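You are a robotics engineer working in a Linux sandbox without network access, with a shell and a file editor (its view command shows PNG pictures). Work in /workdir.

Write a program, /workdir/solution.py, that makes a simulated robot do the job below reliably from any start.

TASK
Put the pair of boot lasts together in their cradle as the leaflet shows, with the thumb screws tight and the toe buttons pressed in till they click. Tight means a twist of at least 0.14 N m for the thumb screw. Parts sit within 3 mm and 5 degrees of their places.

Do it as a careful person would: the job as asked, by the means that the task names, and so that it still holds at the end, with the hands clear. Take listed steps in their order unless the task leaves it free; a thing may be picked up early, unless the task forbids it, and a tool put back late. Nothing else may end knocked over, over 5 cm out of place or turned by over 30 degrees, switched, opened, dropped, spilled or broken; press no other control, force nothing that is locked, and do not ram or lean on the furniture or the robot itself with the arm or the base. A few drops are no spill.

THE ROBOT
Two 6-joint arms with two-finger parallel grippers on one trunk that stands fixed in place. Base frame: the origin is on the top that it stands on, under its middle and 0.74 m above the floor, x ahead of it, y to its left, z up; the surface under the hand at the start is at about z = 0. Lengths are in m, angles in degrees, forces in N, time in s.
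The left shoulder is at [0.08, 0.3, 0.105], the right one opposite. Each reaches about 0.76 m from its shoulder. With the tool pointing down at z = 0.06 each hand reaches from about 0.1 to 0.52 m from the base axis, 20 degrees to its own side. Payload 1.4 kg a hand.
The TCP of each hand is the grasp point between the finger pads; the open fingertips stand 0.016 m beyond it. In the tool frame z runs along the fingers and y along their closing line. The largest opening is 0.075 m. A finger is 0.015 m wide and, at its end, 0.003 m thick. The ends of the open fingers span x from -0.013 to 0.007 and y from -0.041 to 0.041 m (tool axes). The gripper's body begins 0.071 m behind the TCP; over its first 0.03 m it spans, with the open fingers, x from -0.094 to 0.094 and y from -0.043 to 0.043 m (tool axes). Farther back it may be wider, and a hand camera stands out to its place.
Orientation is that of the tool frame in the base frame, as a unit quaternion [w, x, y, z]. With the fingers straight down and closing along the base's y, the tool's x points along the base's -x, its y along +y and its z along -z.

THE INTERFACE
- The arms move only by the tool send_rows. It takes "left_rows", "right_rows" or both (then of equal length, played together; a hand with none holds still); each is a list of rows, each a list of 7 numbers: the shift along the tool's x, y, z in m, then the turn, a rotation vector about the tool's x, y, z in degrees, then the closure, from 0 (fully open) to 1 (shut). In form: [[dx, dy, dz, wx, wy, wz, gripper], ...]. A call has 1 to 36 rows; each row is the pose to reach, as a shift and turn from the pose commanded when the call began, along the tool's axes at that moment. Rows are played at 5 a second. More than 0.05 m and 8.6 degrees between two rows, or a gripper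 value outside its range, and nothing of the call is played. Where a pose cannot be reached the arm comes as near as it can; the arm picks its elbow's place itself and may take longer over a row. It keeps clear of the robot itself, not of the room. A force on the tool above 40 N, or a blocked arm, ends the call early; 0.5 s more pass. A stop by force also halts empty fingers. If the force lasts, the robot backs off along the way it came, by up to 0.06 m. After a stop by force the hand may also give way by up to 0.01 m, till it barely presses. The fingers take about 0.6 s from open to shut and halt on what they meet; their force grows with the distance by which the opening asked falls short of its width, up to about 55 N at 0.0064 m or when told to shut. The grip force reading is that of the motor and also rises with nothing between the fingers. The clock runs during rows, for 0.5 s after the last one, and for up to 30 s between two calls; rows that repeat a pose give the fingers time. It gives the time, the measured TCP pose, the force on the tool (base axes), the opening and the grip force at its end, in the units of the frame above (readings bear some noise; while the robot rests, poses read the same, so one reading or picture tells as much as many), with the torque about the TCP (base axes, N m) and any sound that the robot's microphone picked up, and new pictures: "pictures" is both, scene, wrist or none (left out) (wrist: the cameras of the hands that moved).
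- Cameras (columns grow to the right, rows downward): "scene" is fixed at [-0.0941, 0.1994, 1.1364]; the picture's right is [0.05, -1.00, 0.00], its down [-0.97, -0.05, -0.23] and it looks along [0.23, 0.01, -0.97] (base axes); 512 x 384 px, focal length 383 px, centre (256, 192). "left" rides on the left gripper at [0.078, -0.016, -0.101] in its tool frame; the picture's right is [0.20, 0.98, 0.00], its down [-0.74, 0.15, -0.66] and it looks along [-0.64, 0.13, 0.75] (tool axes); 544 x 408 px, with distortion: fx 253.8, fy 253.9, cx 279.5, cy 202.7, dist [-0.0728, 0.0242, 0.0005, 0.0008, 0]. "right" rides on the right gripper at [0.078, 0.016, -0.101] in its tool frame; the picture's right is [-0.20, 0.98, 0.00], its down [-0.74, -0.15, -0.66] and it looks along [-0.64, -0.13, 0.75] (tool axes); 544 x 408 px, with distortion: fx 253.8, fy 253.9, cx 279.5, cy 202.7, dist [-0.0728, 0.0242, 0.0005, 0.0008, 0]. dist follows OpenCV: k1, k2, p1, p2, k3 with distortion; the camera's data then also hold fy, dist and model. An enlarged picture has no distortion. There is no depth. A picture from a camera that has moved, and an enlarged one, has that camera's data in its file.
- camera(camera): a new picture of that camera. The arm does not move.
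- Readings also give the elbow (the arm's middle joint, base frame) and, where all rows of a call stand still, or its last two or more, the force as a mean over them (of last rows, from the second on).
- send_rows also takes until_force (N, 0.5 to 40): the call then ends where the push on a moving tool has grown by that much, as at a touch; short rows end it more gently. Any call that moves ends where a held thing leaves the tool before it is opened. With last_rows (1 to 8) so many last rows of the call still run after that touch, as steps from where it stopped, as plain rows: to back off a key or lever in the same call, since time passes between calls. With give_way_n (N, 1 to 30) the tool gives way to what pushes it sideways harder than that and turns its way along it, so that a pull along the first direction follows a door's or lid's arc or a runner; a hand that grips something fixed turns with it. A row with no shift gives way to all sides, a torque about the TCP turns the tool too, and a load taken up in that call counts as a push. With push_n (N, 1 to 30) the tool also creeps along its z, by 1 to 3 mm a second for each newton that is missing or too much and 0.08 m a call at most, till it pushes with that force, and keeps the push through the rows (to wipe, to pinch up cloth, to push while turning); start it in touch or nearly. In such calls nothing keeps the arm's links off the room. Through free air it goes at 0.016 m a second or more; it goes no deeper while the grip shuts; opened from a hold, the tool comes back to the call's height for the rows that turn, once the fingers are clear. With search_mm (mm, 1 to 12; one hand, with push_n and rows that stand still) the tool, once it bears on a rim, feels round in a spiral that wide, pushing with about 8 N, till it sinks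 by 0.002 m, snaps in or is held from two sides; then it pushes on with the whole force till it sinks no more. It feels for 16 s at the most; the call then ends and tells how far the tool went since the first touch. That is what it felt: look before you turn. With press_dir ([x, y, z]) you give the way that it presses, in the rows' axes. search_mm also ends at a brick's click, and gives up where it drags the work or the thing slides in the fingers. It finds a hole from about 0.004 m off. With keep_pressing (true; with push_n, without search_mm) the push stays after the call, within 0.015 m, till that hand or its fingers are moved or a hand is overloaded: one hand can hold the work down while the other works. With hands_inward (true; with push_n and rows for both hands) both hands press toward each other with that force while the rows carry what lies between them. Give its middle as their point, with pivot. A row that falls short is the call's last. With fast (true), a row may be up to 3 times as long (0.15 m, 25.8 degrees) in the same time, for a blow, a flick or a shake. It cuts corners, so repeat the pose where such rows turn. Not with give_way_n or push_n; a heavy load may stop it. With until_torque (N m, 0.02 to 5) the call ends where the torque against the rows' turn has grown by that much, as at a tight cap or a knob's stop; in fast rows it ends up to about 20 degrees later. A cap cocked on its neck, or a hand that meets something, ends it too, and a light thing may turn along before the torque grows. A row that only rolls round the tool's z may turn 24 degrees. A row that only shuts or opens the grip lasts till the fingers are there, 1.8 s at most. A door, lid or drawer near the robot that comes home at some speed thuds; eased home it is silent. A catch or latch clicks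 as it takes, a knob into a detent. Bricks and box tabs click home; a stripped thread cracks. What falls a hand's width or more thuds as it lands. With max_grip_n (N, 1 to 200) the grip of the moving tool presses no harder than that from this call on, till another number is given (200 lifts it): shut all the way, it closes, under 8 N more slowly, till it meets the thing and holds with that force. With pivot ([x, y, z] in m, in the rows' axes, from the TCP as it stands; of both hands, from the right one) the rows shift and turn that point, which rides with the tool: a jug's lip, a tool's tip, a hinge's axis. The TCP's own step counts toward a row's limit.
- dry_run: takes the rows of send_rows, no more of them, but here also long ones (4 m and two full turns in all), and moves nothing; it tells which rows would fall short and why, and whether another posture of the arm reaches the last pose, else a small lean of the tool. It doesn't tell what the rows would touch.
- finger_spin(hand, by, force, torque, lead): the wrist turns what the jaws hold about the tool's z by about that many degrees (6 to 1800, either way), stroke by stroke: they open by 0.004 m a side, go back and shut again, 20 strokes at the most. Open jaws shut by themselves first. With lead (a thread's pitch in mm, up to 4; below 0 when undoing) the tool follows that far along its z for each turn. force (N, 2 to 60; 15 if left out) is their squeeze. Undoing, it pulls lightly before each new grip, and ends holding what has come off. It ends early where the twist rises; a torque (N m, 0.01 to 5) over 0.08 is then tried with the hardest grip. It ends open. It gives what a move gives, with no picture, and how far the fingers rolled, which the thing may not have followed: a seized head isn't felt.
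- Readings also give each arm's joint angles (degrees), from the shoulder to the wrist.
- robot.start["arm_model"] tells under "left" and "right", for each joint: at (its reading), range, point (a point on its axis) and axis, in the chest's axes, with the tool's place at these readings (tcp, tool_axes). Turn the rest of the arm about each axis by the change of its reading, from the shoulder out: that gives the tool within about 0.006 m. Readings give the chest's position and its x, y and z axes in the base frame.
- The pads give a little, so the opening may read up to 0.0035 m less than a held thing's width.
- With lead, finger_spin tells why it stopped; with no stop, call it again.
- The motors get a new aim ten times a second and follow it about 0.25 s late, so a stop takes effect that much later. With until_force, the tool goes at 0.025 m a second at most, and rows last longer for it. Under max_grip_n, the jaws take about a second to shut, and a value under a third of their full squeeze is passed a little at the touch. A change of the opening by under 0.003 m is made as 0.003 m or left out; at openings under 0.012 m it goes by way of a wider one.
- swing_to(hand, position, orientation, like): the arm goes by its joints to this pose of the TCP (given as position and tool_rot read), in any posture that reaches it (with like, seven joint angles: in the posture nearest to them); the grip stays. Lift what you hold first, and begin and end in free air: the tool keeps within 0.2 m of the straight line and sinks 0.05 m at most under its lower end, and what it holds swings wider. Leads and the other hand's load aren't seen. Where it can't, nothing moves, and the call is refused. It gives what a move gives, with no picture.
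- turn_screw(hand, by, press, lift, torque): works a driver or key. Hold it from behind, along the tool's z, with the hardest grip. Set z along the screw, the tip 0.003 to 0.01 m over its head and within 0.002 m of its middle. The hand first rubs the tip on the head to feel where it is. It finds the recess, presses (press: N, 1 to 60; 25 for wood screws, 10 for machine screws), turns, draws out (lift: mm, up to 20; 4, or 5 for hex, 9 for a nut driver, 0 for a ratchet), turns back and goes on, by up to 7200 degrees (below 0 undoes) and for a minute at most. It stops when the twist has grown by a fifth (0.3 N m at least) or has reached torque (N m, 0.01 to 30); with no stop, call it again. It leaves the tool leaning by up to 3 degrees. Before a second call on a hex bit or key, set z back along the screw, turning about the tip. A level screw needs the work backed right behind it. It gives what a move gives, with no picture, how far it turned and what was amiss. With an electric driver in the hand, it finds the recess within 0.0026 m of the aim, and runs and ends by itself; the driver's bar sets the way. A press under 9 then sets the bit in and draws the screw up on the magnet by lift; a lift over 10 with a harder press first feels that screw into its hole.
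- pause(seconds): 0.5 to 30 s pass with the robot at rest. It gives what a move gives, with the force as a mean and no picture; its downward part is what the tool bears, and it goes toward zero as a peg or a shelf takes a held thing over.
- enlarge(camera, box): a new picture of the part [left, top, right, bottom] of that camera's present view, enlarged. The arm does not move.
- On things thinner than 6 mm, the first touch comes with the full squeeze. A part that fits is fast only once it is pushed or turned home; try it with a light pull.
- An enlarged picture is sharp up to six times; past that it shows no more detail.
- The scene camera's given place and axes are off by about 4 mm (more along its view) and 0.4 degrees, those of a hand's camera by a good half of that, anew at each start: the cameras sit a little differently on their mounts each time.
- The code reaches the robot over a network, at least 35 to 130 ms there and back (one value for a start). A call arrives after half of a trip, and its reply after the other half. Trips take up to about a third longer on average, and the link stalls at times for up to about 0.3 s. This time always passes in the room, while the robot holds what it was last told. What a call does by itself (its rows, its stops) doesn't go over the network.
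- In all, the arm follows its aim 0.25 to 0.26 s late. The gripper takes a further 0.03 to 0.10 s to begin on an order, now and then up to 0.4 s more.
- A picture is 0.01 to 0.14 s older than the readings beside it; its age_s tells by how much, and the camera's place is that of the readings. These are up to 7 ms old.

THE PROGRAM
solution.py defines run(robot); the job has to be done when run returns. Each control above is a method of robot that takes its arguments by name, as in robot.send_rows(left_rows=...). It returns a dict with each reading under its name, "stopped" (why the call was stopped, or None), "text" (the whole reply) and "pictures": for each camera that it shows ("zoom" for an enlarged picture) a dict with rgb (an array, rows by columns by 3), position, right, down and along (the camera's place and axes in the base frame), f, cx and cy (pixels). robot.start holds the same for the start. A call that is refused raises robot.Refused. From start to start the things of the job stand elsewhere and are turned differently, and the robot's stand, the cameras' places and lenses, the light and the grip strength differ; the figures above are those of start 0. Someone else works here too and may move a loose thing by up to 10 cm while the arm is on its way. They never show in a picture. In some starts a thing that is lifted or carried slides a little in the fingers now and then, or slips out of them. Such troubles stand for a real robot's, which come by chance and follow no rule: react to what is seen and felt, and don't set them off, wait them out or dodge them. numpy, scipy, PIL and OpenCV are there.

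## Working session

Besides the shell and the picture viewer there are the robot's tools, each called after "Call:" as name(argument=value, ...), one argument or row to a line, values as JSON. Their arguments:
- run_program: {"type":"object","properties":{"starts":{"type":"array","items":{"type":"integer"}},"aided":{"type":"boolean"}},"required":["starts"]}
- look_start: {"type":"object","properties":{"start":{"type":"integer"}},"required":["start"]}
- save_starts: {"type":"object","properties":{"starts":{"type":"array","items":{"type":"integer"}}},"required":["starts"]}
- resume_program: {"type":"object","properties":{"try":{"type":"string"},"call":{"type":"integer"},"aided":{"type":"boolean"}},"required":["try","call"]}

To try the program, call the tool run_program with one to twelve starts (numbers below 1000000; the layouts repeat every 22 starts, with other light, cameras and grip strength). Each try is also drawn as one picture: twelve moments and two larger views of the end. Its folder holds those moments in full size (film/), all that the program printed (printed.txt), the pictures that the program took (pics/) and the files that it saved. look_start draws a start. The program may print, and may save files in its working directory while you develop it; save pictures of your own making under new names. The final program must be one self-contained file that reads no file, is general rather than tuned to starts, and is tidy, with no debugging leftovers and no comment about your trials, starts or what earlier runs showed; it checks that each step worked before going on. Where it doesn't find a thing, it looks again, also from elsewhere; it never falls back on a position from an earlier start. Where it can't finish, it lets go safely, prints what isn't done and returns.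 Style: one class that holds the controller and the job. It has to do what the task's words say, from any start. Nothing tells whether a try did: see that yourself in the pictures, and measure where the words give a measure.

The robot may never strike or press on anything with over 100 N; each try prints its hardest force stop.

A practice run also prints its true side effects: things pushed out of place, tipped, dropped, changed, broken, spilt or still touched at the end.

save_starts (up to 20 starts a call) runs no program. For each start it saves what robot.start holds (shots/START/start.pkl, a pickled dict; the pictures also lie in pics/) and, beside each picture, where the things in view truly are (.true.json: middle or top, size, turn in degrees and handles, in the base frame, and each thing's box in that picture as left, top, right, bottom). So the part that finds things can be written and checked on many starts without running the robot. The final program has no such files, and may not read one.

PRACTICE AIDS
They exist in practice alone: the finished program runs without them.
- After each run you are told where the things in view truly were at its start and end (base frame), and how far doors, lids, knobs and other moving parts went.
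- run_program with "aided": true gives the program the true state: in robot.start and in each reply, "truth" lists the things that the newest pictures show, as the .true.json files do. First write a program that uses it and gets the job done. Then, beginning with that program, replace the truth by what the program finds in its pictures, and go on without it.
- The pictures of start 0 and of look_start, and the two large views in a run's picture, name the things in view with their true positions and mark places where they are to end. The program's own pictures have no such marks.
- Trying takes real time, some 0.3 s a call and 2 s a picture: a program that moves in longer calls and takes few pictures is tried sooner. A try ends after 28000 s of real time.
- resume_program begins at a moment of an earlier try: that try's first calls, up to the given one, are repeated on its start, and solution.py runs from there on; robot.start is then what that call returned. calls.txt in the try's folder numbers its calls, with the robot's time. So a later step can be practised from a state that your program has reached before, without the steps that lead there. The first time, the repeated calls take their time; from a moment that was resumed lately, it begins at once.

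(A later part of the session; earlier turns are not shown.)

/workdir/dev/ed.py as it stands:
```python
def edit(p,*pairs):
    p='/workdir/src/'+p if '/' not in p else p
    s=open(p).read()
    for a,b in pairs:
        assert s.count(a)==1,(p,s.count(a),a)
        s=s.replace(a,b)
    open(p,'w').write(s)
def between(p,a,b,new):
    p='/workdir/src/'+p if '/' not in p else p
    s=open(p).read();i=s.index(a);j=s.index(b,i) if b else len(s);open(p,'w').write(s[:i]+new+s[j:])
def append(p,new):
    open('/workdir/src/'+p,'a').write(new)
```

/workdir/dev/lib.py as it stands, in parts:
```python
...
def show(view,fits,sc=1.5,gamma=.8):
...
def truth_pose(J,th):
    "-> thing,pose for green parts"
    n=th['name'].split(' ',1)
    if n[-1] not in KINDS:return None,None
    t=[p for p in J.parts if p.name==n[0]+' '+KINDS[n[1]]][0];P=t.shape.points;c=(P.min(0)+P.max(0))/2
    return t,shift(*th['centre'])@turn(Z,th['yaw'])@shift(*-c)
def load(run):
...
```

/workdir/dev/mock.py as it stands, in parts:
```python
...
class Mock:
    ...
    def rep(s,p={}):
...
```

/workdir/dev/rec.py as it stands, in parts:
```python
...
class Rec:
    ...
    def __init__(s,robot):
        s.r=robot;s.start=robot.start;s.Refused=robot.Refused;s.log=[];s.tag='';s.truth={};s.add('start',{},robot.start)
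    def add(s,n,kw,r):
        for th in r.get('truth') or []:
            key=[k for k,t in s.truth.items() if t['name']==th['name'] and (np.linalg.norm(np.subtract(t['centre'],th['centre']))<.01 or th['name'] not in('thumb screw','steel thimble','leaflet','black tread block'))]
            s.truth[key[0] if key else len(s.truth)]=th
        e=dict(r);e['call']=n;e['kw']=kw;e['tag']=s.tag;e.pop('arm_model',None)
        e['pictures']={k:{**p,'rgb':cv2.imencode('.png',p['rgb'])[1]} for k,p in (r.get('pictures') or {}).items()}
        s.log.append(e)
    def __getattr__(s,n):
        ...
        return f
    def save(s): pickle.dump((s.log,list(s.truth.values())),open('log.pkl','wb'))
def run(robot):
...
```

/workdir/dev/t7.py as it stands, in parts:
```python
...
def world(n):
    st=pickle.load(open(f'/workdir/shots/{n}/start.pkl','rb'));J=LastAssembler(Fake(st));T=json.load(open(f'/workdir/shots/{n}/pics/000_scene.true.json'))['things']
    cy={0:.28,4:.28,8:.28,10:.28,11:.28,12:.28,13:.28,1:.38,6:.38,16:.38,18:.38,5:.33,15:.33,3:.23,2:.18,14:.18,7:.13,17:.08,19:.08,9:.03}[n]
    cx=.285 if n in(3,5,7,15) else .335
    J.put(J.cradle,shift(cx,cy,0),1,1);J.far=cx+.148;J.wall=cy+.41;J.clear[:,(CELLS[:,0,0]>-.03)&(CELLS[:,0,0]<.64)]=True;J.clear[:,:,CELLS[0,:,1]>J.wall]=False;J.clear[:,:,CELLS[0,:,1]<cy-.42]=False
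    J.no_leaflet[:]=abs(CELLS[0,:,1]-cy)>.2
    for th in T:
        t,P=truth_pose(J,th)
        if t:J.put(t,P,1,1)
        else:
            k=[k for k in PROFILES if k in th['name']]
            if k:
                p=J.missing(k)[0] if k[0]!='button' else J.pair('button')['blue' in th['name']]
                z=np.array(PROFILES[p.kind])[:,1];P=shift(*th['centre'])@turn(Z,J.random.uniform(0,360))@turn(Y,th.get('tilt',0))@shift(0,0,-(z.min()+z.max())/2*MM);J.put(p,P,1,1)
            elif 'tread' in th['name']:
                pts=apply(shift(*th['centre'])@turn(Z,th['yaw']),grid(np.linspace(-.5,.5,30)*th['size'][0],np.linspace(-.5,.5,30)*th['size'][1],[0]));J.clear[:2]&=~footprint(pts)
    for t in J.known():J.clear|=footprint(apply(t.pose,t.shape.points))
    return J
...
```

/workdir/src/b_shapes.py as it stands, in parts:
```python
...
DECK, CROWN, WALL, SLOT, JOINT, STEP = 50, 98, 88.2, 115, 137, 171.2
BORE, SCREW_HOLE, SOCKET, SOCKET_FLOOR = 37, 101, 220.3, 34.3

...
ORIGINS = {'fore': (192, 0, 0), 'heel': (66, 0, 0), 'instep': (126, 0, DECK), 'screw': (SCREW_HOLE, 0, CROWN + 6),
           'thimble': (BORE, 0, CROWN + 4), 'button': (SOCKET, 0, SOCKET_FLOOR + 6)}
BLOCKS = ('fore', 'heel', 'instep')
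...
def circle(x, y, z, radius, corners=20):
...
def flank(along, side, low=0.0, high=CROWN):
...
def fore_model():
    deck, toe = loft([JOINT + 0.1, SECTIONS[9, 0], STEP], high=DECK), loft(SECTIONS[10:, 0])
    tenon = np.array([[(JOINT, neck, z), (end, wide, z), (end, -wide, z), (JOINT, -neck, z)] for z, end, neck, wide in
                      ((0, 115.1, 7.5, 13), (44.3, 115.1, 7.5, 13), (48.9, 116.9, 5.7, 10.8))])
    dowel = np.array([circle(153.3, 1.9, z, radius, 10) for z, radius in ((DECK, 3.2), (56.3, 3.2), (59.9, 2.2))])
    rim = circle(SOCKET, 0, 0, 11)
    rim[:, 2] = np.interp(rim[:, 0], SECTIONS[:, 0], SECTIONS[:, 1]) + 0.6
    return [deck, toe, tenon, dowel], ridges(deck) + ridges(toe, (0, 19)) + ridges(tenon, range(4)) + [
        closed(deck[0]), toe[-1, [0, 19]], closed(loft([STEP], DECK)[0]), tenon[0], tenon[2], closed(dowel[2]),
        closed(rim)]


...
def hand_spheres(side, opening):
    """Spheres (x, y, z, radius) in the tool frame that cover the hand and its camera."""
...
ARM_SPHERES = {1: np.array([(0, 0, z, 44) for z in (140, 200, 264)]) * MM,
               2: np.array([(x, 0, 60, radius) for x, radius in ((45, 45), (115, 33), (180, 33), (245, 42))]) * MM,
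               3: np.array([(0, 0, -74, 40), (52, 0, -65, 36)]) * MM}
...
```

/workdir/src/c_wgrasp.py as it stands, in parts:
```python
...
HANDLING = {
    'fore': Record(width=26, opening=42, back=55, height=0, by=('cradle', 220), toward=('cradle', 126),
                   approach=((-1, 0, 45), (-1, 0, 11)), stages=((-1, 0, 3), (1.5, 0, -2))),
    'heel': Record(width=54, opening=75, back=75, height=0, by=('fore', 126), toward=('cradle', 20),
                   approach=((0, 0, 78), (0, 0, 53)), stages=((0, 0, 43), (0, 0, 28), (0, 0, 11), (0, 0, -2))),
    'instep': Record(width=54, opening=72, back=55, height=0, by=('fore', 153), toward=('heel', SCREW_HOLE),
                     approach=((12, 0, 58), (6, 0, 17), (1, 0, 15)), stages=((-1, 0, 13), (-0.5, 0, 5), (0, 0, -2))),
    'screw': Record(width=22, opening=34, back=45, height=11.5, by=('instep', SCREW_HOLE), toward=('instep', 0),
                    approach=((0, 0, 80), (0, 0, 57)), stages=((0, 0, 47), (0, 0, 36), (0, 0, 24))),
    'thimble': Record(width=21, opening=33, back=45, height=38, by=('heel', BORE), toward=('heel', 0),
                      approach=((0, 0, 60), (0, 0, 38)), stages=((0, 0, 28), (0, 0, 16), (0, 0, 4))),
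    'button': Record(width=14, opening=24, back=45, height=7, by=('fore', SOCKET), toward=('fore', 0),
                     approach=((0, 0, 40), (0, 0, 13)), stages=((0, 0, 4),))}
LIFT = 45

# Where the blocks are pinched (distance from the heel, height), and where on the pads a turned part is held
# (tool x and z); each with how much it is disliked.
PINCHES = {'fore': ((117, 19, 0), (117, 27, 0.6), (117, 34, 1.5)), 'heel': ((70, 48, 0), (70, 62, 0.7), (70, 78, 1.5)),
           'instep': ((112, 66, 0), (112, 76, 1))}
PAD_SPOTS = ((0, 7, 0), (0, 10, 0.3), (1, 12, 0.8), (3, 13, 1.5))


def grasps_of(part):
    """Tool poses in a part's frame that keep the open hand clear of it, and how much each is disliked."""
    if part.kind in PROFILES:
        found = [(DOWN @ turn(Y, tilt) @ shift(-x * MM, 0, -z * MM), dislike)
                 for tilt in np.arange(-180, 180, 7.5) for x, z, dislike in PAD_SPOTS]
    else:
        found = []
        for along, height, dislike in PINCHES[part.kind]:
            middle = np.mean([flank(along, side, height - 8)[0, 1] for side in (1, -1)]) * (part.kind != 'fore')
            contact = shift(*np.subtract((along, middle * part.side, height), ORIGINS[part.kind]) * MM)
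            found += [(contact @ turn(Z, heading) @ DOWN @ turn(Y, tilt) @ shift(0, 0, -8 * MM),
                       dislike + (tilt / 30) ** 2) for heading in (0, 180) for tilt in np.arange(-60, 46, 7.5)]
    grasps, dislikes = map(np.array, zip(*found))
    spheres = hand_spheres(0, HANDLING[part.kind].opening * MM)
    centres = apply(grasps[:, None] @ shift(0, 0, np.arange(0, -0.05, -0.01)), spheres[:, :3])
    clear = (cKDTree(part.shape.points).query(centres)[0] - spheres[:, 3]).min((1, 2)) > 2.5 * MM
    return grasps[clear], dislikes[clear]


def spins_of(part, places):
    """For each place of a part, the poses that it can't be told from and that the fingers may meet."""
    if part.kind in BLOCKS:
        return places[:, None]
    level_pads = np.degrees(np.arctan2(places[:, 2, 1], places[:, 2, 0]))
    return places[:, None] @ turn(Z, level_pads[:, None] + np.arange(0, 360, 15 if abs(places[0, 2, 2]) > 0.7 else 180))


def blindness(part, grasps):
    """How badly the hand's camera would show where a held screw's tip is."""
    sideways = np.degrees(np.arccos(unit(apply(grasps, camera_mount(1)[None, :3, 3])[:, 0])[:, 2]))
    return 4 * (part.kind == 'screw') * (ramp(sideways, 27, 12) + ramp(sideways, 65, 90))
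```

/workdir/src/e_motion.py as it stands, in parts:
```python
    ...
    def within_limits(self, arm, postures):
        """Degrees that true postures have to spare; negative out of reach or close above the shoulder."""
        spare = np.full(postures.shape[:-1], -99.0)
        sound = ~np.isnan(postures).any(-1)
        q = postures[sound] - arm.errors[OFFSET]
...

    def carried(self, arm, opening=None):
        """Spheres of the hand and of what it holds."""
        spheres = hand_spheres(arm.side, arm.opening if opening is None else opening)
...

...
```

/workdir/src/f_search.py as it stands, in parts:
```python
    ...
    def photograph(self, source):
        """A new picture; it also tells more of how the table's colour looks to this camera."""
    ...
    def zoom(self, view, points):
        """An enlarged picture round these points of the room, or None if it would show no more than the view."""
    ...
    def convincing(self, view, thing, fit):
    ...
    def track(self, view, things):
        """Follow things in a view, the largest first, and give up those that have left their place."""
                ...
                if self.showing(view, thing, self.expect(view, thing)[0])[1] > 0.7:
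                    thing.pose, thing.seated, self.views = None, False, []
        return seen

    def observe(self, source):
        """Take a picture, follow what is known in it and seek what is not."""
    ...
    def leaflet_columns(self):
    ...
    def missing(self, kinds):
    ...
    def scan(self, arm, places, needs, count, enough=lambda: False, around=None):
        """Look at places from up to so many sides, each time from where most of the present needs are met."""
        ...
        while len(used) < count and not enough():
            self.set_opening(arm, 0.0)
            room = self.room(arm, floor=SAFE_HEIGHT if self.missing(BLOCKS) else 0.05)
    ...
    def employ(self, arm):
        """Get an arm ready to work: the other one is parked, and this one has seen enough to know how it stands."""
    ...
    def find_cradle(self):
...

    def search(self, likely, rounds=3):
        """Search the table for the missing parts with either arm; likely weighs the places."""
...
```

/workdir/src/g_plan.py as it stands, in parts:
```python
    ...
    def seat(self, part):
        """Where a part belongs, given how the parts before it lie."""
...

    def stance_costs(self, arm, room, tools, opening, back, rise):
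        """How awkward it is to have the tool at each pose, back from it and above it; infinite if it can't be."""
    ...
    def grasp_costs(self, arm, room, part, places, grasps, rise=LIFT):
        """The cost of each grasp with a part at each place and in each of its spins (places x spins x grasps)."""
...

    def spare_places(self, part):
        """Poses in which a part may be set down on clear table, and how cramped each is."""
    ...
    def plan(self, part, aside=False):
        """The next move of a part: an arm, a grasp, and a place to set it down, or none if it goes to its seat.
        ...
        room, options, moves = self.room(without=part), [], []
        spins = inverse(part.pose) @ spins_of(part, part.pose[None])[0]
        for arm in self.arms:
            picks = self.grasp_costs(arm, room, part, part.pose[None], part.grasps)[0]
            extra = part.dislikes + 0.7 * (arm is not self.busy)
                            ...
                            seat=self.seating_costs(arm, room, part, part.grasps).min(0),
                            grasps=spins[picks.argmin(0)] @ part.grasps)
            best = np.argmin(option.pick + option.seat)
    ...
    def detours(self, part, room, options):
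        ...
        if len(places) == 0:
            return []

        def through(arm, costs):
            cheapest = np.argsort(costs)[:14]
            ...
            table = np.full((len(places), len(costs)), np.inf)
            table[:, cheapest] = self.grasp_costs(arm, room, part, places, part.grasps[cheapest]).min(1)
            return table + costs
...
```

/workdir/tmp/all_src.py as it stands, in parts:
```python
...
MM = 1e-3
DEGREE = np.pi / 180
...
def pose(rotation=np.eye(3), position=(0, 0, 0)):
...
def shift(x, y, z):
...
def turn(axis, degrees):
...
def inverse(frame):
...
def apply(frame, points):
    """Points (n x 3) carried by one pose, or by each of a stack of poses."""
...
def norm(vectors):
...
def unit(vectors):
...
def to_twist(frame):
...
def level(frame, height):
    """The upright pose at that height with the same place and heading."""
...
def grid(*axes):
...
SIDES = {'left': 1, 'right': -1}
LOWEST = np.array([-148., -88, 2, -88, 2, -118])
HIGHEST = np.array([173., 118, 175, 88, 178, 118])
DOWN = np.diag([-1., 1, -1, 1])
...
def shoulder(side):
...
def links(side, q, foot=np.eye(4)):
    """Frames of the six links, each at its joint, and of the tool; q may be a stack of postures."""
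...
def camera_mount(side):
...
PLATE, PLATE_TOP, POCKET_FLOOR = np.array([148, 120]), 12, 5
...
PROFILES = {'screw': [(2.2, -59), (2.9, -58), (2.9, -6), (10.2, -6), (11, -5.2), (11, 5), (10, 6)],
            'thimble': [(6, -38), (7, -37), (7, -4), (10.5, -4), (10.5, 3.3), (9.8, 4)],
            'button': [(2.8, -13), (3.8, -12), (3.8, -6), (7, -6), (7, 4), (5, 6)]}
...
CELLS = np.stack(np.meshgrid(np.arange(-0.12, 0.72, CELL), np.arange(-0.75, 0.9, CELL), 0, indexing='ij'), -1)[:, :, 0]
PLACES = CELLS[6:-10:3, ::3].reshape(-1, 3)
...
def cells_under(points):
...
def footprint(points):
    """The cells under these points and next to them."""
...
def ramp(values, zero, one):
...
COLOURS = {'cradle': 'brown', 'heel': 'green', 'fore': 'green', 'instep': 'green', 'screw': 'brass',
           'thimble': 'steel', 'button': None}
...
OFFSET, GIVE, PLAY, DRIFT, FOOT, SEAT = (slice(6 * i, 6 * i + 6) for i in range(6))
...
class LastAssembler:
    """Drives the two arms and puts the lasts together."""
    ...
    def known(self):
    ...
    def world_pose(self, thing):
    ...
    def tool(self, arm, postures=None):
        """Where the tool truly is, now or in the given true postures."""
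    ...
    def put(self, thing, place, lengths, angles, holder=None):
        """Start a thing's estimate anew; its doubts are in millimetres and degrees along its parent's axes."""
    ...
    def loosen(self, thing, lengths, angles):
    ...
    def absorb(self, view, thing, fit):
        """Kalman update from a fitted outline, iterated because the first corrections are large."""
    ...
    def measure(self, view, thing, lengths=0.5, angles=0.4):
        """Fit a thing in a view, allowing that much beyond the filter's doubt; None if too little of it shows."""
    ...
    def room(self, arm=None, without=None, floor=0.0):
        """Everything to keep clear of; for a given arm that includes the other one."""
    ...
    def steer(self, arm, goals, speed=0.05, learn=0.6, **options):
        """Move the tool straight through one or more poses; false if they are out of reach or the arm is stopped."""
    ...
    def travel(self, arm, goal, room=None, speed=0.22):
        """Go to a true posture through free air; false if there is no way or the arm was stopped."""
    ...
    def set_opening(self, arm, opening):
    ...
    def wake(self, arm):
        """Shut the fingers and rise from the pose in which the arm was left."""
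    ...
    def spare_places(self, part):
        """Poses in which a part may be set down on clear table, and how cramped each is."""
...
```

```bash
cd /workdir/dev; cat > e.py <<'E'
from ed import *
between('e_motion.py',"        spare = np.full(postures.shape[:-1], -99.0)","\n    def carried","""        q = postures - arm.errors[OFFSET]
        upper, lower, hand = np.moveaxis(np.cumsum(q[..., 1:4], -1) * DEGREE, -1, 0)
        ahead = 0.02 + 0.264 * np.sin(upper) + 0.245 * np.sin(lower) - 0.06 * np.cos(lower) + 0.074 * np.sin(hand)
        return np.nan_to_num(np.minimum(np.minimum(q - LOWEST, HIGHEST - q).min(-1), (ahead - 0.06) * 300), nan=-99)

    def leaned(self, arm, tools):
        \"\"\"A stack of tool poses, each leaning outward as far as the arm needs to reach it well.\"\"\"
        axes = unit(np.cross(tools[:, :3, 3] - shoulder(arm.side), [0, 0, 1]))
        tools, spare = tools.copy(), self.within_limits(arm, self.postures(arm, tools))
        for _ in range(3):
            short = np.flatnonzero(spare < 8)
            if len(short):
                tried = pose(Rotation.from_rotvec(axes[short] * 5 * DEGREE).as_matrix() @ tools[short, :3, :3],
                             tools[short, :3, 3])
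                gained = self.within_limits(arm, self.postures(arm, tried))
                better = gained >= spare[short]
                tools[short[better]], spare[short[better]] = tried[better], gained[better]
        return tools
""")
between('g_plan.py',"    def stance_costs","    def spare_places",'''    def stance_costs(self, arm, room, tools, handling, exact, rise):
        """How awkward it is to have the tool at each pose, back from it and above it; infinite if it can't be.

        Up to the exact height the tool has to keep its direction; farther off it may lean.
        """
        flat = tools.reshape(-1, 4, 4)
        spheres = hand_spheres(arm.side, handling.opening * MM)
        levers = np.r_[norm(spheres[:, :3] - [0, 0, 0.012]), [0.3] * sum(map(len, ARM_SPHERES.values()))]
        spare, slack = np.where(flat[:, 2, 2] < -0.2, 99.0, -99), np.ones(len(flat))
        for up, back in dict.fromkeys([(0, 0), (exact, 0), (rise, 0), (0, handling.back)]):
            live = np.flatnonzero((spare > 3) & (slack > 0))
            there = shift(0, 0, up * MM) @ flat[live] @ shift(0, 0, -back * MM)
            postures = self.postures(arm, self.leaned(arm, there) if up > exact or back else there)
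            spare[live] = np.minimum(spare[live], self.within_limits(arm, postures))
            live, postures = live[spare[live] > 3], postures[spare[live] > 3]
            gaps = self.gaps(arm, postures, room, spheres) - 0.5 * MM - 0.035 * levers
            slack[live] = np.minimum(slack[live], gaps.min(1))
        costs = 1.5 * np.exp(-abs(slack) / 0.003) + 2 * np.exp(-abs(spare - 3) / 5) + 0.6 * (1 + flat[:, 2, 2])
        return np.where((spare > 3) & (slack > 0), costs, np.inf).reshape(tools.shape[:-2])

    def table_costs(self, arm, room, part, poses, grasps):
        """The cost of taking or leaving a part in each pose with each grasp."""
        return self.stance_costs(arm, room, poses[..., None, :, :] @ grasps, HANDLING[part.kind], 0, LIFT)

    def seating_costs(self, arm, room, part, grasps):
        """The cost of seating a part in each of its attitudes with each grasp."""
        handling, (attitudes, dislikes) = HANDLING[part.kind], attitudes_of(part)
        low = max(handling.stages[-1][2], 0)
        tools = (self.seat(part) @ shift(0, 0, low * MM) @ attitudes)[:, None] @ grasps
        costs = self.stance_costs(arm, room, tools, handling, *(handling.approach[i][2] - low for i in (-1, 0)))
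        return costs + dislikes[:, None] + blindness(part, grasps)

''')
edit('g_plan.py',("""        spins = inverse(part.pose) @ spins_of(part, part.pose[None])[0]
""","""        spins = spins_of(part, part.pose[None], 15)[0]
"""),("picks = self.grasp_costs(arm, room, part, part.pose[None], part.grasps)[0]","picks = self.table_costs(arm, room, part, spins, part.grasps)"),
("grasps=spins[picks.argmin(0)] @ part.grasps)","grasps=inverse(part.pose) @ spins[picks.argmin(0)] @ part.grasps)"),
("self.grasp_costs(arm, room, part, places, part.grasps[cheapest]).min(1)","self.table_costs(arm, room, part, spins, part.grasps[cheapest]).min(1)"),
("            return []\n","            return []\n        spins = spins_of(part, places, 15 if part.kind == 'thimble' else 180)\n"))
between('c_wgrasp.py',"# Where the blocks are pinched",None,'''# Where the blocks are pinched (distance from the heel, height), and where on the pads a turned part is held
# (tool x and z); each with how much it is disliked.
PINCHES = {'fore': ((117, 19, 0), (117, 27, 0.6), (117, 34, 1.5)), 'heel': ((70, 48, 0), (70, 62, 0.7), (70, 78, 1.5)),
           'instep': ((112, 66, 0), (112, 71, 0.4), (112, 78, 1.2))}
PAD_SPOTS = ((0, 7, 0), (0, 10, 0.3), (1, 12, 0.8), (1.5, 14, 1.5))


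def block_grasps(part):
    """Across a block's flanks or its tenon, and as a last resort by its dowel."""
    def place(along, across, height):
        return shift(*np.subtract((along, across * part.side, height), ORIGINS[part.kind]) * MM)

    for along, height, dislike in PINCHES[part.kind]:
        middle = np.mean([flank(along, side, height - 8)[0, 1] for side in (1, -1)]) * (part.kind != 'fore')
        for heading, tilt, roll in grid((0, 180), np.arange(-60, 46, 7.5), [0] if part.kind == 'fore' else (0, -11, 11)):
            yield (place(along, middle, height) @ turn(Z, heading) @ turn(X, roll) @ DOWN @ turn(Y, tilt)
                   @ shift(0, 0, -8 * MM), dislike + (tilt / 30) ** 2 + (roll / 7) ** 2)
    for heading, tilt in grid(np.arange(0, 360, 15), (-15, 0, 15)) if part.kind == 'fore' else []:
        yield place(*DOWEL, DECK + 5) @ turn(Z, heading) @ DOWN @ turn(Y, tilt) @ shift(-1.5 * MM, 0, -12.5 * MM), 6


def grasps_of(part):
    """Tool poses in a part's frame that keep the open hand clear of it, and how much each is disliked."""
    found = block_grasps(part) if part.kind in BLOCKS else [
        (DOWN @ turn(Y, tilt) @ shift(-x * MM, 0, -z * MM), dislike)
        for tilt in np.arange(-180, 180, 7.5) for x, z, dislike in PAD_SPOTS]
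    grasps, dislikes = map(np.array, zip(*found))
    spheres = hand_spheres(0, HANDLING[part.kind].opening * MM)
    centres = apply(grasps[:, None] @ shift(0, 0, np.arange(0, -0.05, -0.01)), spheres[:, :3])
    gaps = cKDTree(part.shape.points).query(centres)[0] - spheres[:, 3]
    clear = (gaps - 0.06 * norm(spheres[:, :3] - [0, 0, 0.016]).clip(0, 0.05)).min((1, 2)) > 0
    return grasps[clear], dislikes[clear]


def spins_of(part, places, step):
    """For each place of a part the poses that it can't be told from, beginning with one whose y is level."""
    if part.kind in BLOCKS:
        return places[:, None]
    first = np.degrees(np.arctan2(places[:, 2, 1], places[:, 2, 0]))
    return places[:, None] @ turn(Z, first[:, None] + np.arange(0, 360, step))


def attitudes_of(part):
    """How a part may be turned as it goes into its seat, and how much each way is disliked; a button may lean."""
    spins, leans = grid([0] if part.kind in BLOCKS else np.arange(0, 360, 15),
                        (0, -7.5, 7.5) if part.kind == 'button' else [0]).T
    tip = shift(0, 0, part.shape.points[:, 2].min())
    return tip @ turn(Z, spins) @ turn(Y, leans) @ inverse(tip), np.abs(leans) / 6


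def blindness(part, grasps):
    """How badly the hand's camera would show where a held screw's tip is."""
    sideways = np.degrees(np.arccos(unit(apply(grasps, camera_mount(1)[None, :3, 3])[:, 0])[:, 2]))
    return 4 * (part.kind == 'screw') * (ramp(sideways, 27, 12) + ramp(sideways, 65, 90))
''')
edit('b_shapes.py',("circle(153.3, 1.9, z, radius, 10)","circle(*DOWEL, z, radius, 10)"),
("BORE, SCREW_HOLE, SOCKET, SOCKET_FLOOR = 37, 101, 220.3, 34.3","BORE, SCREW_HOLE, DOWEL, SOCKET, SOCKET_FLOOR = 37, 101, (153.3, 1.9), 220.3, 34.3"))
edit('/workdir/dev/t7.py',("turn(Z,J.random.uniform(0,360))","turn(Z,th['yaw'])"))
E
python3 e.py; export OMP_NUM_THREADS=1 OPENBLAS_NUM_THREADS=1; python3 - <<'E'
from lib import *
q=np.random.uniform(LOWEST,HIGHEST,(3,6));w=links(1,q);print(np.sum((w[4][..., :3, 3] - shoulder(1)) * w[0][..., :3, 0], -1))
upper, lower, hand = np.moveaxis(np.cumsum(q[..., 1:4], -1) * DEGREE, -1, 0);print(0.02 + 0.264 * np.sin(upper) + 0.245 * np.sin(lower) - 0.06 * np.cos(lower) + 0.074 * np.sin(hand))
import json
print([t for t in json.load(open('/workdir/shots/0/pics/000_scene.true.json'))['things'] if 'screw' in t['name']])
E
python3 t7.py 'range(0,20,2)' > ../tmp/a.txt & python3 t7.py 'range(1,20,2)'; wait; cat ../tmp/a.txt
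```

```text
[0.319 0.291 0.604]
[0.319 0.291 0.604]
[{'name': 'thumb screw', 'centre': [0.417, 0.2, 0.016], 'size': [0.022, 0.022, 0.065], 'yaw': -149.0, 'tilt': 89, 'foot_top_z': [0.004, 0.027], 'box': [257, 105, 270, 124]}, {'name': 'thumb screw', 'centre': [0.24, 0.66, 0.008], 'size': [0.022, 0.022, 0.065], 'yaw': 4.0, 'tilt': 81, 'foot_top_z': [-0.008, 0.024], 'box': [109, 153, 117, 174]}]
1 lf:l7.8/0 rf:l1.5/-23 lh:l0.4/-15 rh:l0.7/-23 li:l1.0/-15 ri:l1.3/-23 ls:l0.2/-18 rs:l4.5/-32> rs:l1.5/-15 lt:l1.1/-23 rt:l1.4/-23 rb:l4.3/30 18
3 rt:r2.7/-45> lf:r3.4/-30 rf:l0.9/0 lh:l0.5/-15 rh:l0.3/-7 li:l0.8/-15 ri:l5.0/-30 ls:l1.8/-14 rs:l3.8/1> rs:l1.3/-15 lt:l1.4/-15 rt:l1.1/-23 lb:l34.0/-23> lb:r6.6/23 59
5 ls:l5.0/-17> rt:l1.8/-15> lb:l7.2/-8> lf:l1.9/-23 rf:l2.1/15 lh:l0.4/-15 rh:l0.4/-15 li:l0.7/-15 ri:l0.8/-7 ls:l1.9/-15 rs:l1.6/-14 lt:l1.1/-23 rt:l1.2/-23 lb:l33.4/0> lb:l33.4/0> lb:l33.4/0> 84
7 rs:r6.4/-24> lb:r34.1/-8> lf:r3.0/-30 rf:l1.0/-7 lh:l0.7/-15 rh:l0.4/-15 li:r1.7/-15 ri:l1.4/-7 ls:l1.5/-14 rs:l1.4/-15 lt:l1.3/-23 right thimble NONE lb:r5.3/30 50
9 rs:l6.2/13> lt:l1.9/-15> lb:l34.6/-23> lf:r1.0/-7 rf:l10.0/0> rf:l0.3/-7 lh:r1.4/-23 rh:l1.2/-15 li:r1.5/-7 ri:l1.5/-15 ls:r2.6/-6 rs:l2.3/-15 lt:l1.3/-38 rt:l1.3/-30 lb:l33.6/0> lb:l5.2/23 rb:l4.3/30 89
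11 lt:l1.6/-15> rb:l7.2/0> lf:l3.0/-30 rf:l1.5/-23 lh:l0.4/-15 rh:l0.4/-15 li:l1.2/-23 ri:l0.7/-15 ls:l1.6/-14 rs:l4.6/-9> rs:l1.3/-15 lt:l1.1/-23 rt:l1.2/-23 left button NONE rb:l33.6/-8> rb:l33.5/-8> rb:l33.5/-8> 98
13 left button NONE lf:l1.8/-15 rf:l0.3/0 lh:l2.5/0> lh:l0.6/-7 rh:l0.4/-15 li:l1.3/-23 ri:l0.7/-7 ls:l1.9/-14 right screw NONE lt:l1.2/-23 rt:l1.3/-38 left button NONE right button NONE 37
15 rs:l4.8/1> lf:l0.2/0 rf:l10.2/0> rf:l0.3/-7 lh:l0.4/-15 rh:l1.4/0 li:l0.8/-15 ls:r4.7/1> ls:l2.5/-15 rs:l1.5/-15 lt:l1.2/-23 rt:l2.0/-30 lb:l33.5/-8> lb:l33.4/0> lb:l33.3/0> 64
17 lf:l0.8/-15 rf:l1.6/-23 lh:l1.5/-23 rh:l0.4/-15 li:r1.8/-7 ri:l1.5/-15 ls:l5.2/9> ls:l2.0/-22 right screw NONE lt:l1.3/-38 rt:l1.4/-23 lb:r4.5/-45 rb:l5.3/-38 28
Still running in the background as job /tmp/bash_jobs.1000/71172e981c3a (pid 3357).
```

```bash
sleep 45; cat /workdir/tmp/a.txt; cd /workdir/dev; cat > t8.py <<'E'
from t7 import *
def why(J,arm,p,tools,back,rise,room):
    h=HANDLING[p.kind];sp=hand_spheres(arm.side,h.opening*MM)
    needed=.5*MM+.035*np.r_[norm(sp[:,:3]-[0,0,.012]),[.3]*9]
    for T in tools:
        if T[2,2]>-.2:continue
        q=J.postures(arm,np.stack([T,T@shift(0,0,-back*MM),shift(0,0,rise*MM)@T]));s=J.within_limits(arm,q)
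        if s.min()<-5:continue
        g=(J.gaps(arm,np.nan_to_num(q),room,sp)-needed);k,i=np.unravel_index(g.argmin(),g.shape)
        print(arm.name[0],tilt(T),q[0].round(),'spare',s.round(),'slack %.1f'%(g.min()*1000),k,(sp[i]*1000).round() if i<len(sp) else 'link%d'%(i-len(sp)))
if __name__=='__main__':
    J=world(11)
    for p in J.parts[:10]:
        if p.pose is not None:p.pose=J.seat(p);p.seated=True
    p=J.parts[10];room=J.room(without=p)
    for a in J.arms[:1]:
        st=J.seating_costs(a,room,p,p.grasps).min(0)
        pl=spins_of(p,J.spare_places(p)[0][:200],180);an=J.table_costs(a,room,p,pl,p.grasps).min((0,1))
        for g,y,z in zip(p.grasps,st,an):
            if abs(tilt(g))<70 and abs(tilt(g))>35 and min(y,z)<99:print(tilt(g),(inverse(g)[2,3]*1000).round(),'%.1f %.1f'%(y,z),end=' | ')
    print()
    why(J,a,p,J.seat(p)@shift(0,0,.004)@turn(Z,np.arange(0,360,15))@DOWN@turn(Y,37.5)@shift(-.0015,0,-.014),45,36,room)
    why(J,a,p,J.seat(p)@shift(0,0,.004)@turn(Z,np.arange(0,360,30))@DOWN@turn(Y,-52)@shift(-.0015,0,-.014),45,36,room)
E
export OMP_NUM_THREADS=1 OPENBLAS_NUM_THREADS=1; python3 t8.py
```

```text
0 ls:l5.0/1> rt:l1.6/-7> lf:l2.0/-23 rf:l0.3/0 lh:l0.4/-15 rh:l0.4/-15 li:l5.1/-30 ri:l4.1/-15 ls:l1.5/-15 right screw NONE lt:l1.1/-23 rt:l1.2/-23 53
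2 rt:l1.8/-23> lf:l3.0/-30 rf:l0.5/-15 lh:l0.8/-23 rh:l0.4/-15 li:r2.6/-30 ri:l1.8/-15 ls:l1.7/-14 rs:l2.3/-14 lt:l1.2/-23 rt:l1.2/-23 lb:l3.8/-45 rb:l5.5/-45 43
4 left screw NONE lf:r3.0/0> lf:l1.0/-7 rf:l9.3/0> rf:l0.3/0 lh:l0.4/-15 rh:l0.4/-15 li:l1.2/-23 ri:l3.9/-7 ls:l4.3/7> ls:l1.6/-15 rs:l3.8/-9> rs:l1.4/-15 lt:l1.1/-23 rt:l1.2/-23 lb:l3.9/-45 right button NONE 47
6 lf:l0.4/-7 rf:l0.3/-7 lh:l0.4/-15 rh:l0.5/-15 li:l0.8/-7 ri:l4.1/-15 ls:l3.6/9> ls:l1.4/-15 right screw NONE lt:l1.1/-23 rt:l1.5/-53 22
8 ls:l5.3/3> lt:l1.7/23> rb:l7.7/0> lf:l0.3/0 rf:l4.7/-23> rf:l0.3/0 lh:l0.4/-15 rh:l0.4/-15 li:l1.2/-23 ri:l1.2/-23 ls:l1.5/-15 lt:l1.1/-23 rt:l3.1/-53 lb:r9.4/8> lb:r3.9/30 rb:r33.5/0> rb:r33.4/0> rb:r33.4/0> 105
10 ls:l6.3/-16> lf:l0.3/0 rf:l0.2/0 lh:l0.4/-15 rh:l0.4/-15 li:l1.1/-23 ri:l1.0/-15 ls:l1.7/-15 right screw NONE lt:l1.1/-23 rt:l1.5/-45 lb:l9.8/15> lb:l3.9/-45 rb:l34.3/0> rb:l33.4/0> rb:l33.4/0> 45
12 ls:l5.0/-2> rs:l4.8/-6> rt:l2.1/-7> rb:l8.0/-8> lf:l0.3/-7 rf:l0.2/-7 lh:l2.9/0> lh:l0.5/-15 rh:l2.5/-7> rh:l0.6/-15 li:l0.9/-15 ri:l3.1/-45 ls:l1.5/-15 rs:l1.3/-15 lt:l1.1/-23 rt:l1.2/-23 lb:l3.9/-45 rb:l33.6/-8> rb:l33.5/0> rb:l33.4/0> 125
14 lt:l1.6/-7> lb:l33.8/0> rb:l33.9/0> lf:r2.1/-23 rf:l1.0/-7 lh:l0.6/-15 rh:l0.4/-15 li:l1.3/-23 ri:l0.9/-15 ls:l5.7/-44 lt:l1.2/-23 lb:l3.8/30 rb:l33.4/0> rb:l33.4/0> rb:l5.6/-38 91
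16 ls:l4.7/-2> lf:l0.3/0 rf:l0.4/0 lh:l0.4/-15 rh:l0.6/-15 li:l0.7/-15 ls:l1.4/-15 lt:l1.1/-23 rt:l2.5/-53 right button NONE 18
18 lf:l0.2/-7 rf:l8.2/0> rf:l0.3/-7 lh:l0.4/-15 rh:l0.5/-15 li:l0.7/-15 ls:l4.5/-28 rs:l4.8/-46> rs:l1.6/-15 lt:l1.1/-23 lb:l33.8/-15> lb:l33.7/-15> lb:l33.7/-15> 36
-68 12.0 inf 1.1 | -68 14.0 4.0 0.7 | -60 12.0 inf 1.2 | -60 14.0 1.7 0.8 | -53 14.0 1.4 inf | -45 14.0 1.3 inf | -38 12.0 1.7 inf | -38 14.0 1.0 inf | 38 12.0 3.0 inf | 38 14.0 1.2 inf | 45 14.0 1.4 1.1 | 53 14.0 1.9 0.9 | 60 12.0 inf 1.5 | 60 14.0 inf 0.8 | 68 12.0 inf 1.3 | 68 14.0 inf 0.7 | 
l 38 [  67.  -31.  156.   49.  127. -100.] spare [18. 19. 18.] slack 1.4 0 [-2. 14. 14.  2.]
l 38 [ 67. -15. 148.  53. 127. -81.] spare [27. 20. 25.] slack -0.0 0 [-2. 14. 14.  2.]
l 38 [ 64.  -3. 139.  59. 125. -66.] spare [29. 16. 19.] slack -1.4 0 [-2. 14. 14.  2.]
l 38 [ 60.   6. 130.  65. 122. -54.] spare [23. 11. 14.] slack -1.0 0 [-2. 14. 14.  2.]
l 38 [ 55.  14. 121.  71. 118. -43.] spare [17.  6.  8.] slack -2.7 0 [-8. 15.  9.  3.]
l 38 [ 50.  20. 113.  77. 113. -34.] spare [11.  0.  3.] slack -3.4 0 [-15.  16.   2.   4.]
l 38 [ 44.  25. 106.  82. 108. -26.] spare [ 6. -4. -1.] slack -4.2 0 [-24.  18.  -8.   6.]
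l 38 [  1.  25. 106.  82.  72.  25.] spare [ 6. -4. -1.] slack -16.1 1 [-74.  25. -86.  22.]
l 38 [ -5.  20. 113.  77.  67.  34.] spare [11.  0.  3.] slack -23.7 0 [-74.  25. -86.  22.]
l 38 [-10.  14. 121.  72.  62.  43.] spare [16.  6.  8.] slack -21.9 0 [-74. -25. -86.  22.]
l 38 [-15.   6. 129.  65.  58.  53.] spare [23. 11. 14.] slack -17.4 0 [-74. -25. -86.  22.]
l 38 [-20.  -3. 139.  59.  55.  66.] spare [29. 16. 19.] slack -12.0 0 [-76. -26. -58.  14.]
l 38 [-22. -15. 148.  53.  53.  81.] spare [27. 20. 25.] slack -6.8 0 [-80. -22. -48.  10.]
l 38 [-22. -31. 156.  49.  53. 100.] spare [18. 20. 18.] slack -1.9 0 [ -8. -15.   9.   3.]
l -52 [ -11.   -9.  136.   67.   39. -107.] spare [11. -3. 11.] slack -2.2 0 [  85.  -16. -108.   21.]
l -52 [ -9. -38. 153.  40.  43. -58.] spare [22. 20. 22.] slack -1.9 0 [ 5. 14. 14.  2.]
l -52 [ 13. -63. 163.  30.  77. -11.] spare [10.  0. 10.] slack -47.6 1 [  85.  -16. -108.   21.]
l -52 [ 46. -54. 160.  32. 124.  32.] spare [15.  8. 15.] slack 1.1 0 [  5. -14.  14.   2.]
l -52 [ 56. -23. 145.  53. 142.  83.] spare [30. 14. 26.] slack -0.8 0 [  5. -14.  14.   2.]
```

```bash
cd /workdir/dev; cat > e.py <<'E'
from ed import *
edit('g_plan.py',("low = max(handling.stages[-1][2], 0)","low = handling.stages[-1][2] + 2.5"))
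edit('c_wgrasp.py',("stages=((0, 0, 4),))","stages=((0, 0, 3.5),))"))
open('/workdir/src/h_handle.py','w').write('''
    # ------------------------------------------------------------------------------- handling

    def inspect(self, arm, part, others=(), marks=np.zeros((0, 3))):
        """Measure a part closely, together with other things and marks near it; false if it doesn't show."""
        view = self.observe(arm)
        if part.pose is None:
            return False
        if part.name not in view.seen:
            fit = self.measure(view, part, *((3, 7) if part.holder else (7, 7)))
            if self.convincing(view, part, fit) and fit.share > 0.5:
                self.loosen(part, 5, 7)
                self.absorb(view, part, fit)
                view.seen.append(part.name)
        close = part.kind in PROFILES and self.zoom(view, np.r_[apply(self.world_pose(part), part.shape.sparse), marks])
        return part.name in view.seen + (self.track(close, [part, *others]) if close else []) and part.pose is not None

    def miss(self, arm, goal, points):
        """How far points given in the tool frame are from where the goal puts them; height counts for less."""
        return norm((apply(self.tool(arm), points) - apply(goal, points)) * [1, 1, 0.6]).max()

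    def settle(self, arm, goal, points, tolerance, tries=3):
        """Steer to a pose, and again till the readings tell that the points have got there."""
        for _ in range(tries):
            if self.miss(arm, goal, points) > tolerance and not self.steer(arm, goal):
                return False
        return True

    def reach(self, arm, goal):
        """Travel to a tool pose, leaning the tool where the arm needs that."""
        posture_there = self.postures(arm, self.leaned(arm, goal[None])[0])
        return self.within_limits(arm, posture_there) > 0 and self.travel(arm, posture_there)

    def withdraw(self, arm, back=0.0, up=0.0):
        """Move the tool back along its fingers or straight up by so many millimetres."""
        goal = shift(0, 0, up * MM) @ self.tool(arm) @ shift(0, 0, -back * MM)
        return self.steer(arm, self.leaned(arm, goal[None]), 0.07, 0.4)

    def lose(self, part):
        """Give up what was known of a part's place, and have the table round it searched anew."""
        if part.holder:
            part.holder.held = None
        part.pose, part.holder, part.seated, part.done, self.views = None, None, False, False, []

    def approach(self, arm, part, grasp, opening, back):
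        """Bring the fingers by sight to a grasp on a part; false if the part isn't where it was thought."""
        thought = part.pose
        self.set_opening(arm, min(arm.opening, opening * MM))
        if not self.reach(arm, part.pose @ grasp @ shift(0, 0, -back * MM)):
            return False
        self.set_opening(arm, opening * MM)
        if not part.seated:
            self.loosen(part, (1.5, 1.5, 0.2), (0.1, 0.1, 2))
        if not self.inspect(arm, part):
            if not part.seated:
                self.lose(part)
            return False
        if norm(apply(part.pose, part.shape.sparse) - apply(thought, part.shape.sparse)).max() > 0.01:
            return False
        if self.steer(arm, self.leaned(arm, (part.pose @ grasp @ shift(0, 0, -0.02))[None])):
            self.inspect(arm, part)
            if part.pose is not None and self.settle(arm, part.pose @ grasp, np.array([[0, 0, 0.014]]),
                                                     (1.5 if part.kind in BLOCKS else 0.9) * MM):
                return True
        self.withdraw(arm, back)
        return False

    def pick(self, arm, part, grasp):
        """Take a part and lift it; false if the fingers didn't get it."""
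        handling = HANDLING[part.kind]
        if not self.approach(arm, part, grasp, handling.opening, handling.back):
            return False
        held = inverse(self.tool(arm)) @ part.pose
        self.set_opening(arm, 0.0)
        self.log('closed', part.name, arm.opening, to_twist(grasp @ held))
        if arm.opening < (0.003 if part.kind in BLOCKS else 0.7 * handling.width * MM):
            self.set_opening(arm, handling.opening * MM)
            self.withdraw(arm, handling.back)
            self.lose(part)
            return False
        middle = apply(inverse(grasp), np.zeros((1, 3)))[0] if part.kind in PROFILES else None
        if middle is not None:
            held = shift(0, -held[1, 3], 0) @ held
        self.put(part, held, (1.2, 0.4, 1.2) if part.kind in PROFILES else 2, (1.5, 3, 1.5) if part.kind in PROFILES else 2.5, arm)
        arm.held, part.seated = part, False
        self.withdraw(arm, up=LIFT)
        return self.still_held(arm)

    def still_held(self, arm):
        """Whether the fingers still feel the part that they took; if not, it has to be found again."""
        if arm.held and arm.opening < 0.003:
            self.lose(arm.held)
        return arm.held is not None

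    def let_go(self, arm):
        """Open the fingers round the held part, draw them back and look at it; false if it doesn't show."""
        part, handling = arm.held, HANDLING[arm.held.kind]
        place = self.world_pose(part)
        self.steer(arm, self.tool(arm), learn=0)
        self.set_opening(arm, handling.opening * MM)
        arm.held = None
        self.put(part, place, 1.5, 2)
        self.withdraw(arm, handling.back)

    def set_down(self, arm, part, places):
        """Leave the held part on the table, at whichever of these places the arm can best do that."""
        poses = spins_of(part, places, 15).reshape(-1, 4, 4)
        costs = self.table_costs(arm, self.room(arm), part, poses, inverse(part.pose)[None])[:, 0]
        place = poses[costs.argmin()]
        if not np.isfinite(costs.min()) or not self.reach(arm, shift(0, 0, LIFT * MM) @ place @ inverse(part.pose)):
            return False
        self.loosen(part, 0.7, 1.5)
        self.inspect(arm, part)
        for height in (7, 0.5):
            if self.still_held(arm):
                self.steer(arm, shift(0, 0, height * MM) @ place @ inverse(part.pose), learn=0.6 * (height > 1))
        if self.still_held(arm):
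            self.let_go(arm)
            level_place = shift(*part.pose[:2, 3], place[2, 3]) @ pose(place[:3, :3])
            self.put(part, level_place, (2, 2, 0.3), (0.2, 0.2, 3) if part.kind in BLOCKS else (1, 1, 8))
            if not self.inspect(arm, part):
                self.lose(part)
        return True

    def insert(self, arm, part):
        """Carry the held part to its seat, aim it by sight and lower it in; false if it is still in the hand."""
        handling = HANDLING[part.kind]
        costs = self.seating_costs(arm, self.room(arm), part, inverse(part.pose)[None])[:, 0]
        attitude = attitudes_of(part)[0][costs.argmin()]

        def goal(offset):
            return self.seat(part) @ shift(*np.multiply(offset, MM)) @ attitude @ inverse(part.pose)

        if not np.isfinite(costs.min()) or not self.reach(arm, goal(handling.approach[0])):
            return False
        below = [thing for thing in self.known() if thing.seated and thing.side == part.side or thing is self.cradle]
        for attempt in range(5):
            self.loosen(part, 0.5, 1)
            for offset in handling.approach[1:] * (attempt == 0) + handling.approach[-1:] * 2:
                marks = apply(self.seat(part), circle(0, 0, part.shape.points[:, 2].min() / MM + handling.depth, 14) * MM)
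                seen = self.inspect(arm, part, below, marks) if self.still_held(arm) else False
                if not self.still_held(arm):
                    return True
                points = apply(part.pose, part.shape.sparse[part.shape.sparse[:, 2] < part.shape.sparse[:, 2].min() + 0.005])
                self.log('aim', part.name, seen, round(self.miss(arm, goal(offset), points) / MM, 1))
                self.settle(arm, goal(offset), points, 0.7 * MM)
            if self.lower(arm, part, goal):
                self.let_go(arm)
                return True
            self.steer(arm, goal(handling.approach[-1]), learn=0)
        return False

    def lower(self, arm, part, goal):
        """Lower the held part stage by stage; false where it stays above a stage."""
        for offset in HANDLING[part.kind].stages:
            self.steer(arm, goal(offset), 0.025, 0)
            if not self.still_held(arm):
                return False
            short = (self.tool(arm)[2, 3] - goal(offset)[2, 3]) / MM + min(offset[2], 0)
            self.log('stage', offset, to_twist(inverse(self.seat(part)) @ self.world_pose(part)) / np.r_[[MM] * 3, [DEGREE] * 3])
            if short > 2.5:
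                return False
        return True

    def check_seated(self, arm, part):
        """Look whether a part that was let go lies in its seat."""
        seat = self.seat(part)
        if part.kind in PROFILES:
            lift = HANDLING[part.kind].proud
            self.put(part, seat @ shift(0, 0, lift * MM), (0.7, 0.7, 3), 2)
        seen = self.inspect(arm, part)
        if not seen:
            self.lose(part)
            return False
        off = inverse(self.seat(part)) @ part.pose
        tilt = np.degrees(np.arccos(min(1, off[2, 2])))
        self.log('seated?', part.name, to_twist(off) / np.r_[[MM] * 3, [DEGREE] * 3])
        part.seated = norm(off[:2, 3]) < 3 * MM and off[2, 3] < (2 + 2 * HANDLING[part.kind].proud) * MM and tilt < (
            2 if part.kind in BLOCKS else 12)
        if part.seated and part.kind in BLOCKS:
            self.put(part, level(part.pose, seat[2, 3]), (0.7, 0.7, 0.2), (0.15, 0.15, 0.7))
        return part.seated
''')
edit('c_wgrasp.py',("'fore': Record(","'fore': Record(depth=7, proud=0, "),("'heel': Record(","'heel': Record(depth=49, proud=0, "),("'instep': Record(","'instep': Record(depth=10, proud=0, "),
("'screw': Record(","'screw': Record(depth=53, proud=5, "),("'thimble': Record(","'thimble': Record(depth=34, proud=0, "),("'button': Record(","'button': Record(depth=7, proud=3, "))
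open('/workdir/src/i_job.py','w').write('''
    # ------------------------------------------------------------------------------- the job

    def find(self, part, near):
        """Search for a missing part, first round a place."""
        distances = norm(PLACES[:, :2] - near[:2])
        self.unsearched = np.maximum(self.unsearched, ramp(distances, 0.2, 0.12))
        self.dismissed = []
        self.search(0.02 + ramp(distances, 0.2, 0.1), lambda: part.pose is not None)
        return part.pose is not None

    def advance(self, part, aside=False):
        """Make one move with a part: to its seat if that can be done, else to a better place on the table."""
        move = self.plan(part, aside)
        if move and (move.arm is not self.busy or move.arm.sightings < 2):
            self.employ(move.arm)
            move = self.plan(part, aside) if part.pose is not None else None
        self.log('move', part.name, move and (move.arm.name, round(move.cost, 1), move.place is None))
        if move is None:
            return
        arm = move.arm
        self.employ(arm)
        if not self.pick(arm, part, move.grasp):
            return
        self.inspect(arm, part)
        self.log('in hand', to_twist(move.grasp @ part.pose) / np.r_[[MM] * 3, [DEGREE] * 3])
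        if move.place is None and self.insert(arm, part):
            if part.pose is not None:
                self.check_seated(arm, part)
        elif move.place is None or not self.set_down(arm, part, move.place[None]):
            self.set_down(arm, part, self.spare_places(part)[0][:300])

    def in_the_way(self, part):
        local = apply(inverse(self.cradle.pose) @ part.pose, part.shape.points)
        return part.kind in PROFILES and not part.seated and np.all(np.abs(local[:, :2]) < PLATE * MM + 0.012, 1).any()

    def bring(self, part, there, aside=False):
        """Move a part till it is there, finding it again whenever it is lost."""
        near = self.cradle.pose[:3, 3]
        for _ in range(7):
            if part.pose is None and not self.find(part, near):
                return False
            if there():
                return True
            near = part.pose[:3, 3]
            self.advance(part, aside)
            if part.holder:
                return False
        return part.pose is not None and there()

    def begin(self):
        for arm in self.arms:
            self.wake(arm)
        if not self.find_cradle():
            return False
        self.search(ramp(np.abs(PLACES[:, 1] - self.cradle.pose[1, 3]), 0.65, 0.45), lambda: not self.missing(COLOURS), 1)
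        return True
''')
between('f_search.py',"    def search(self, likely, rounds=3):",None,'''    def search(self, likely, enough, rounds=3):
        """Search the table with either arm till enough is found; likely weighs the places."""
        def needs():
            taken = footprint(np.concatenate([apply(thing.pose, thing.shape.points) for thing in self.known()
                                              if thing.kind in BLOCKS] + [CELLS[0, :1]]))
            taken[CELLS[:, 0, 0] > self.far + 0.02] |= self.leaflet_columns() & self.no_leaflet.any()
            return self.unsearched * likely * ~taken[cells_under(PLACES)] * (PLACES[:, 1] < self.wall + 0.06)

        for _ in range(rounds):
            for arm in sorted(self.arms, key=lambda arm: -arm.side * (likely @ PLACES[:, 1])):
                if enough():
                    return
                self.employ(arm)
                self.scan(arm, PLACES, needs, 12, enough)
            if not enough():
                self.unsearched, likely = np.sqrt(self.unsearched) + 0.1, likely + 0.05
''')
edit('f_search.py',("thing.pose, thing.seated, self.views = None, False, []","self.lose(thing)"))
E
python3 e.py
cat >> rec.py <<'E'
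def fmt(a):
    if isinstance(a,np.ndarray):return '['+' '.join('%.1f'%x if abs(a).max()>.2 else '%.4f'%x for x in a.ravel())+']'
    if isinstance(a,(float,np.floating)):return '%.3g'%a
    if isinstance(a,(tuple,list)):return '('+' '.join(map(fmt,a))+')'
    return str(a)
def attach(J,R,quiet=()):
    def log(*a):
        line='%d %s'%(len(R.log)-1+R.base,' '.join(map(fmt,a)));R.lines.append(line)
    J.log=log;J.robot=R
def snap(J,R,name):
    lg=J.__dict__.pop('log',None);J.robot=None;v,u=J.views,J.unmapped;J.views=J.unmapped=[]
    pickle.dump(J.__dict__,open('J_%d.pkl'%(len(R.log)-1+R.base),'wb'));J.robot=R;J.log=lg;J.views,J.unmapped=v,u;lg('snap',name,'t',round(R.time))
def restore(R,path):
    J=LastAssembler(R);fresh=J.parts;J.__dict__.update(pickle.load(open(path,'rb')));R.base=int(path.split('_')[-1][:-4]);J.views=[];J.unmapped=[]
    for p,f in zip(J.parts,fresh):p.shape,p.grasps,p.dislikes=f.shape,f.grasps,f.dislikes
    attach(J,R);return J
E
sed -i "s/s.tag='';s.truth={};/s.tag='';s.truth={};s.lines=[];s.base=0;s.time=0;/; s/    def save(s): pickle.dump((s.log,list(s.truth.values())),open('log.pkl','wb'))/    def save(s): pickle.dump((s.log,list(s.truth.values())),open('log.pkl','wb'));open('lines.txt','w').write('\\\\n'.join(s.lines)+'\\\\n')/; s/        s.log.append(e)/        s.log.append(e);s.time=r.get('time',s.time)/" rec.py
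cat > x3.py <<'E'
def go(R):
    J=LastAssembler(R);attach(J,R)
    J.begin();snap(J,R,'survey');print('missing',[p.name for p in J.missing(COLOURS)],round(R.time))
    for p in J.known()[1:]:
        if J.in_the_way(p):print(p.name,'aside',J.bring(p,lambda:not J.in_the_way(p),True),round(R.time));snap(J,R,p.name+' aside')
    for p in J.parts[:2]:
        ok=J.bring(p,lambda:p.seated);print(p.name,ok,round(R.time));snap(J,R,p.name)
        if not ok:break
E
cat > tm2.py <<'E'
"kinematic mock with perfect sight, to shake out coding errors in handling"
from t7 import *
from mock import Mock
exec(open('rec.py').read());os.chdir('/workdir/tmp')
n=int(sys.argv[1]);J=world(n);M=Mock(n);R=Rec(M);attach(J,R)
def obs(a):
    v=J.photograph(a);v.seen=[t.name for t in J.known()];a.sightings+=1;return v
J.observe=obs;J.track=lambda v,t:[x.name for x in t];rep=M.rep
def rep2(p={}):
    r=rep(p)
    for h in SIDES:r[h+'_opening']=max(r[h+'_opening'],.02)
    return r
M.rep=rep2
for a in J.arms:J.wake(a)
for p in J.known()[1:]:
    if J.in_the_way(p):print(p.name,'aside',J.bring(p,lambda:not J.in_the_way(p),True))
for p in J.parts:
    if p.pose is not None:print(p.name,J.bring(p,lambda:p.seated))
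snap(J,R,'x');print('\n'.join(R.lines[:30]),M.rows,len(R.log))
E
export OMP_NUM_THREADS=1 OPENBLAS_NUM_THREADS=1; timeout 250 python3 tm2.py 2 & timeout 200 python3 tm.py x3.py 11; wait
```

```text
missing ['left fore', 'right fore', 'left heel', 'right heel', 'left instep', 'right instep', 'left screw', 'right screw', 'left thimble', 'right thimble', 'left button', 'right button'] 0
left fore False 0
rows 1897 73.44599318504333
right thimble aside True
left fore True
right fore True
left heel True
right heel True
left instep True
right instep True
left screw True
right screw True
left thimble True
right thimble True
left button True
right button FalseTraceback (most recent call last):
  File "/workdir/dev/tm2.py", line 19, in <module>
    snap(J,R,'x');print('\n'.join(R.lines[:30]),M.rows,len(R.log))
    ~~~~^^^^^^^^^
  File "<string>", line 38, in snap
_pickle.PicklingError: Can't pickle <function <lambda> at 0x7f2693742de0>: attribute lookup <lambda> on __main__ failed
```

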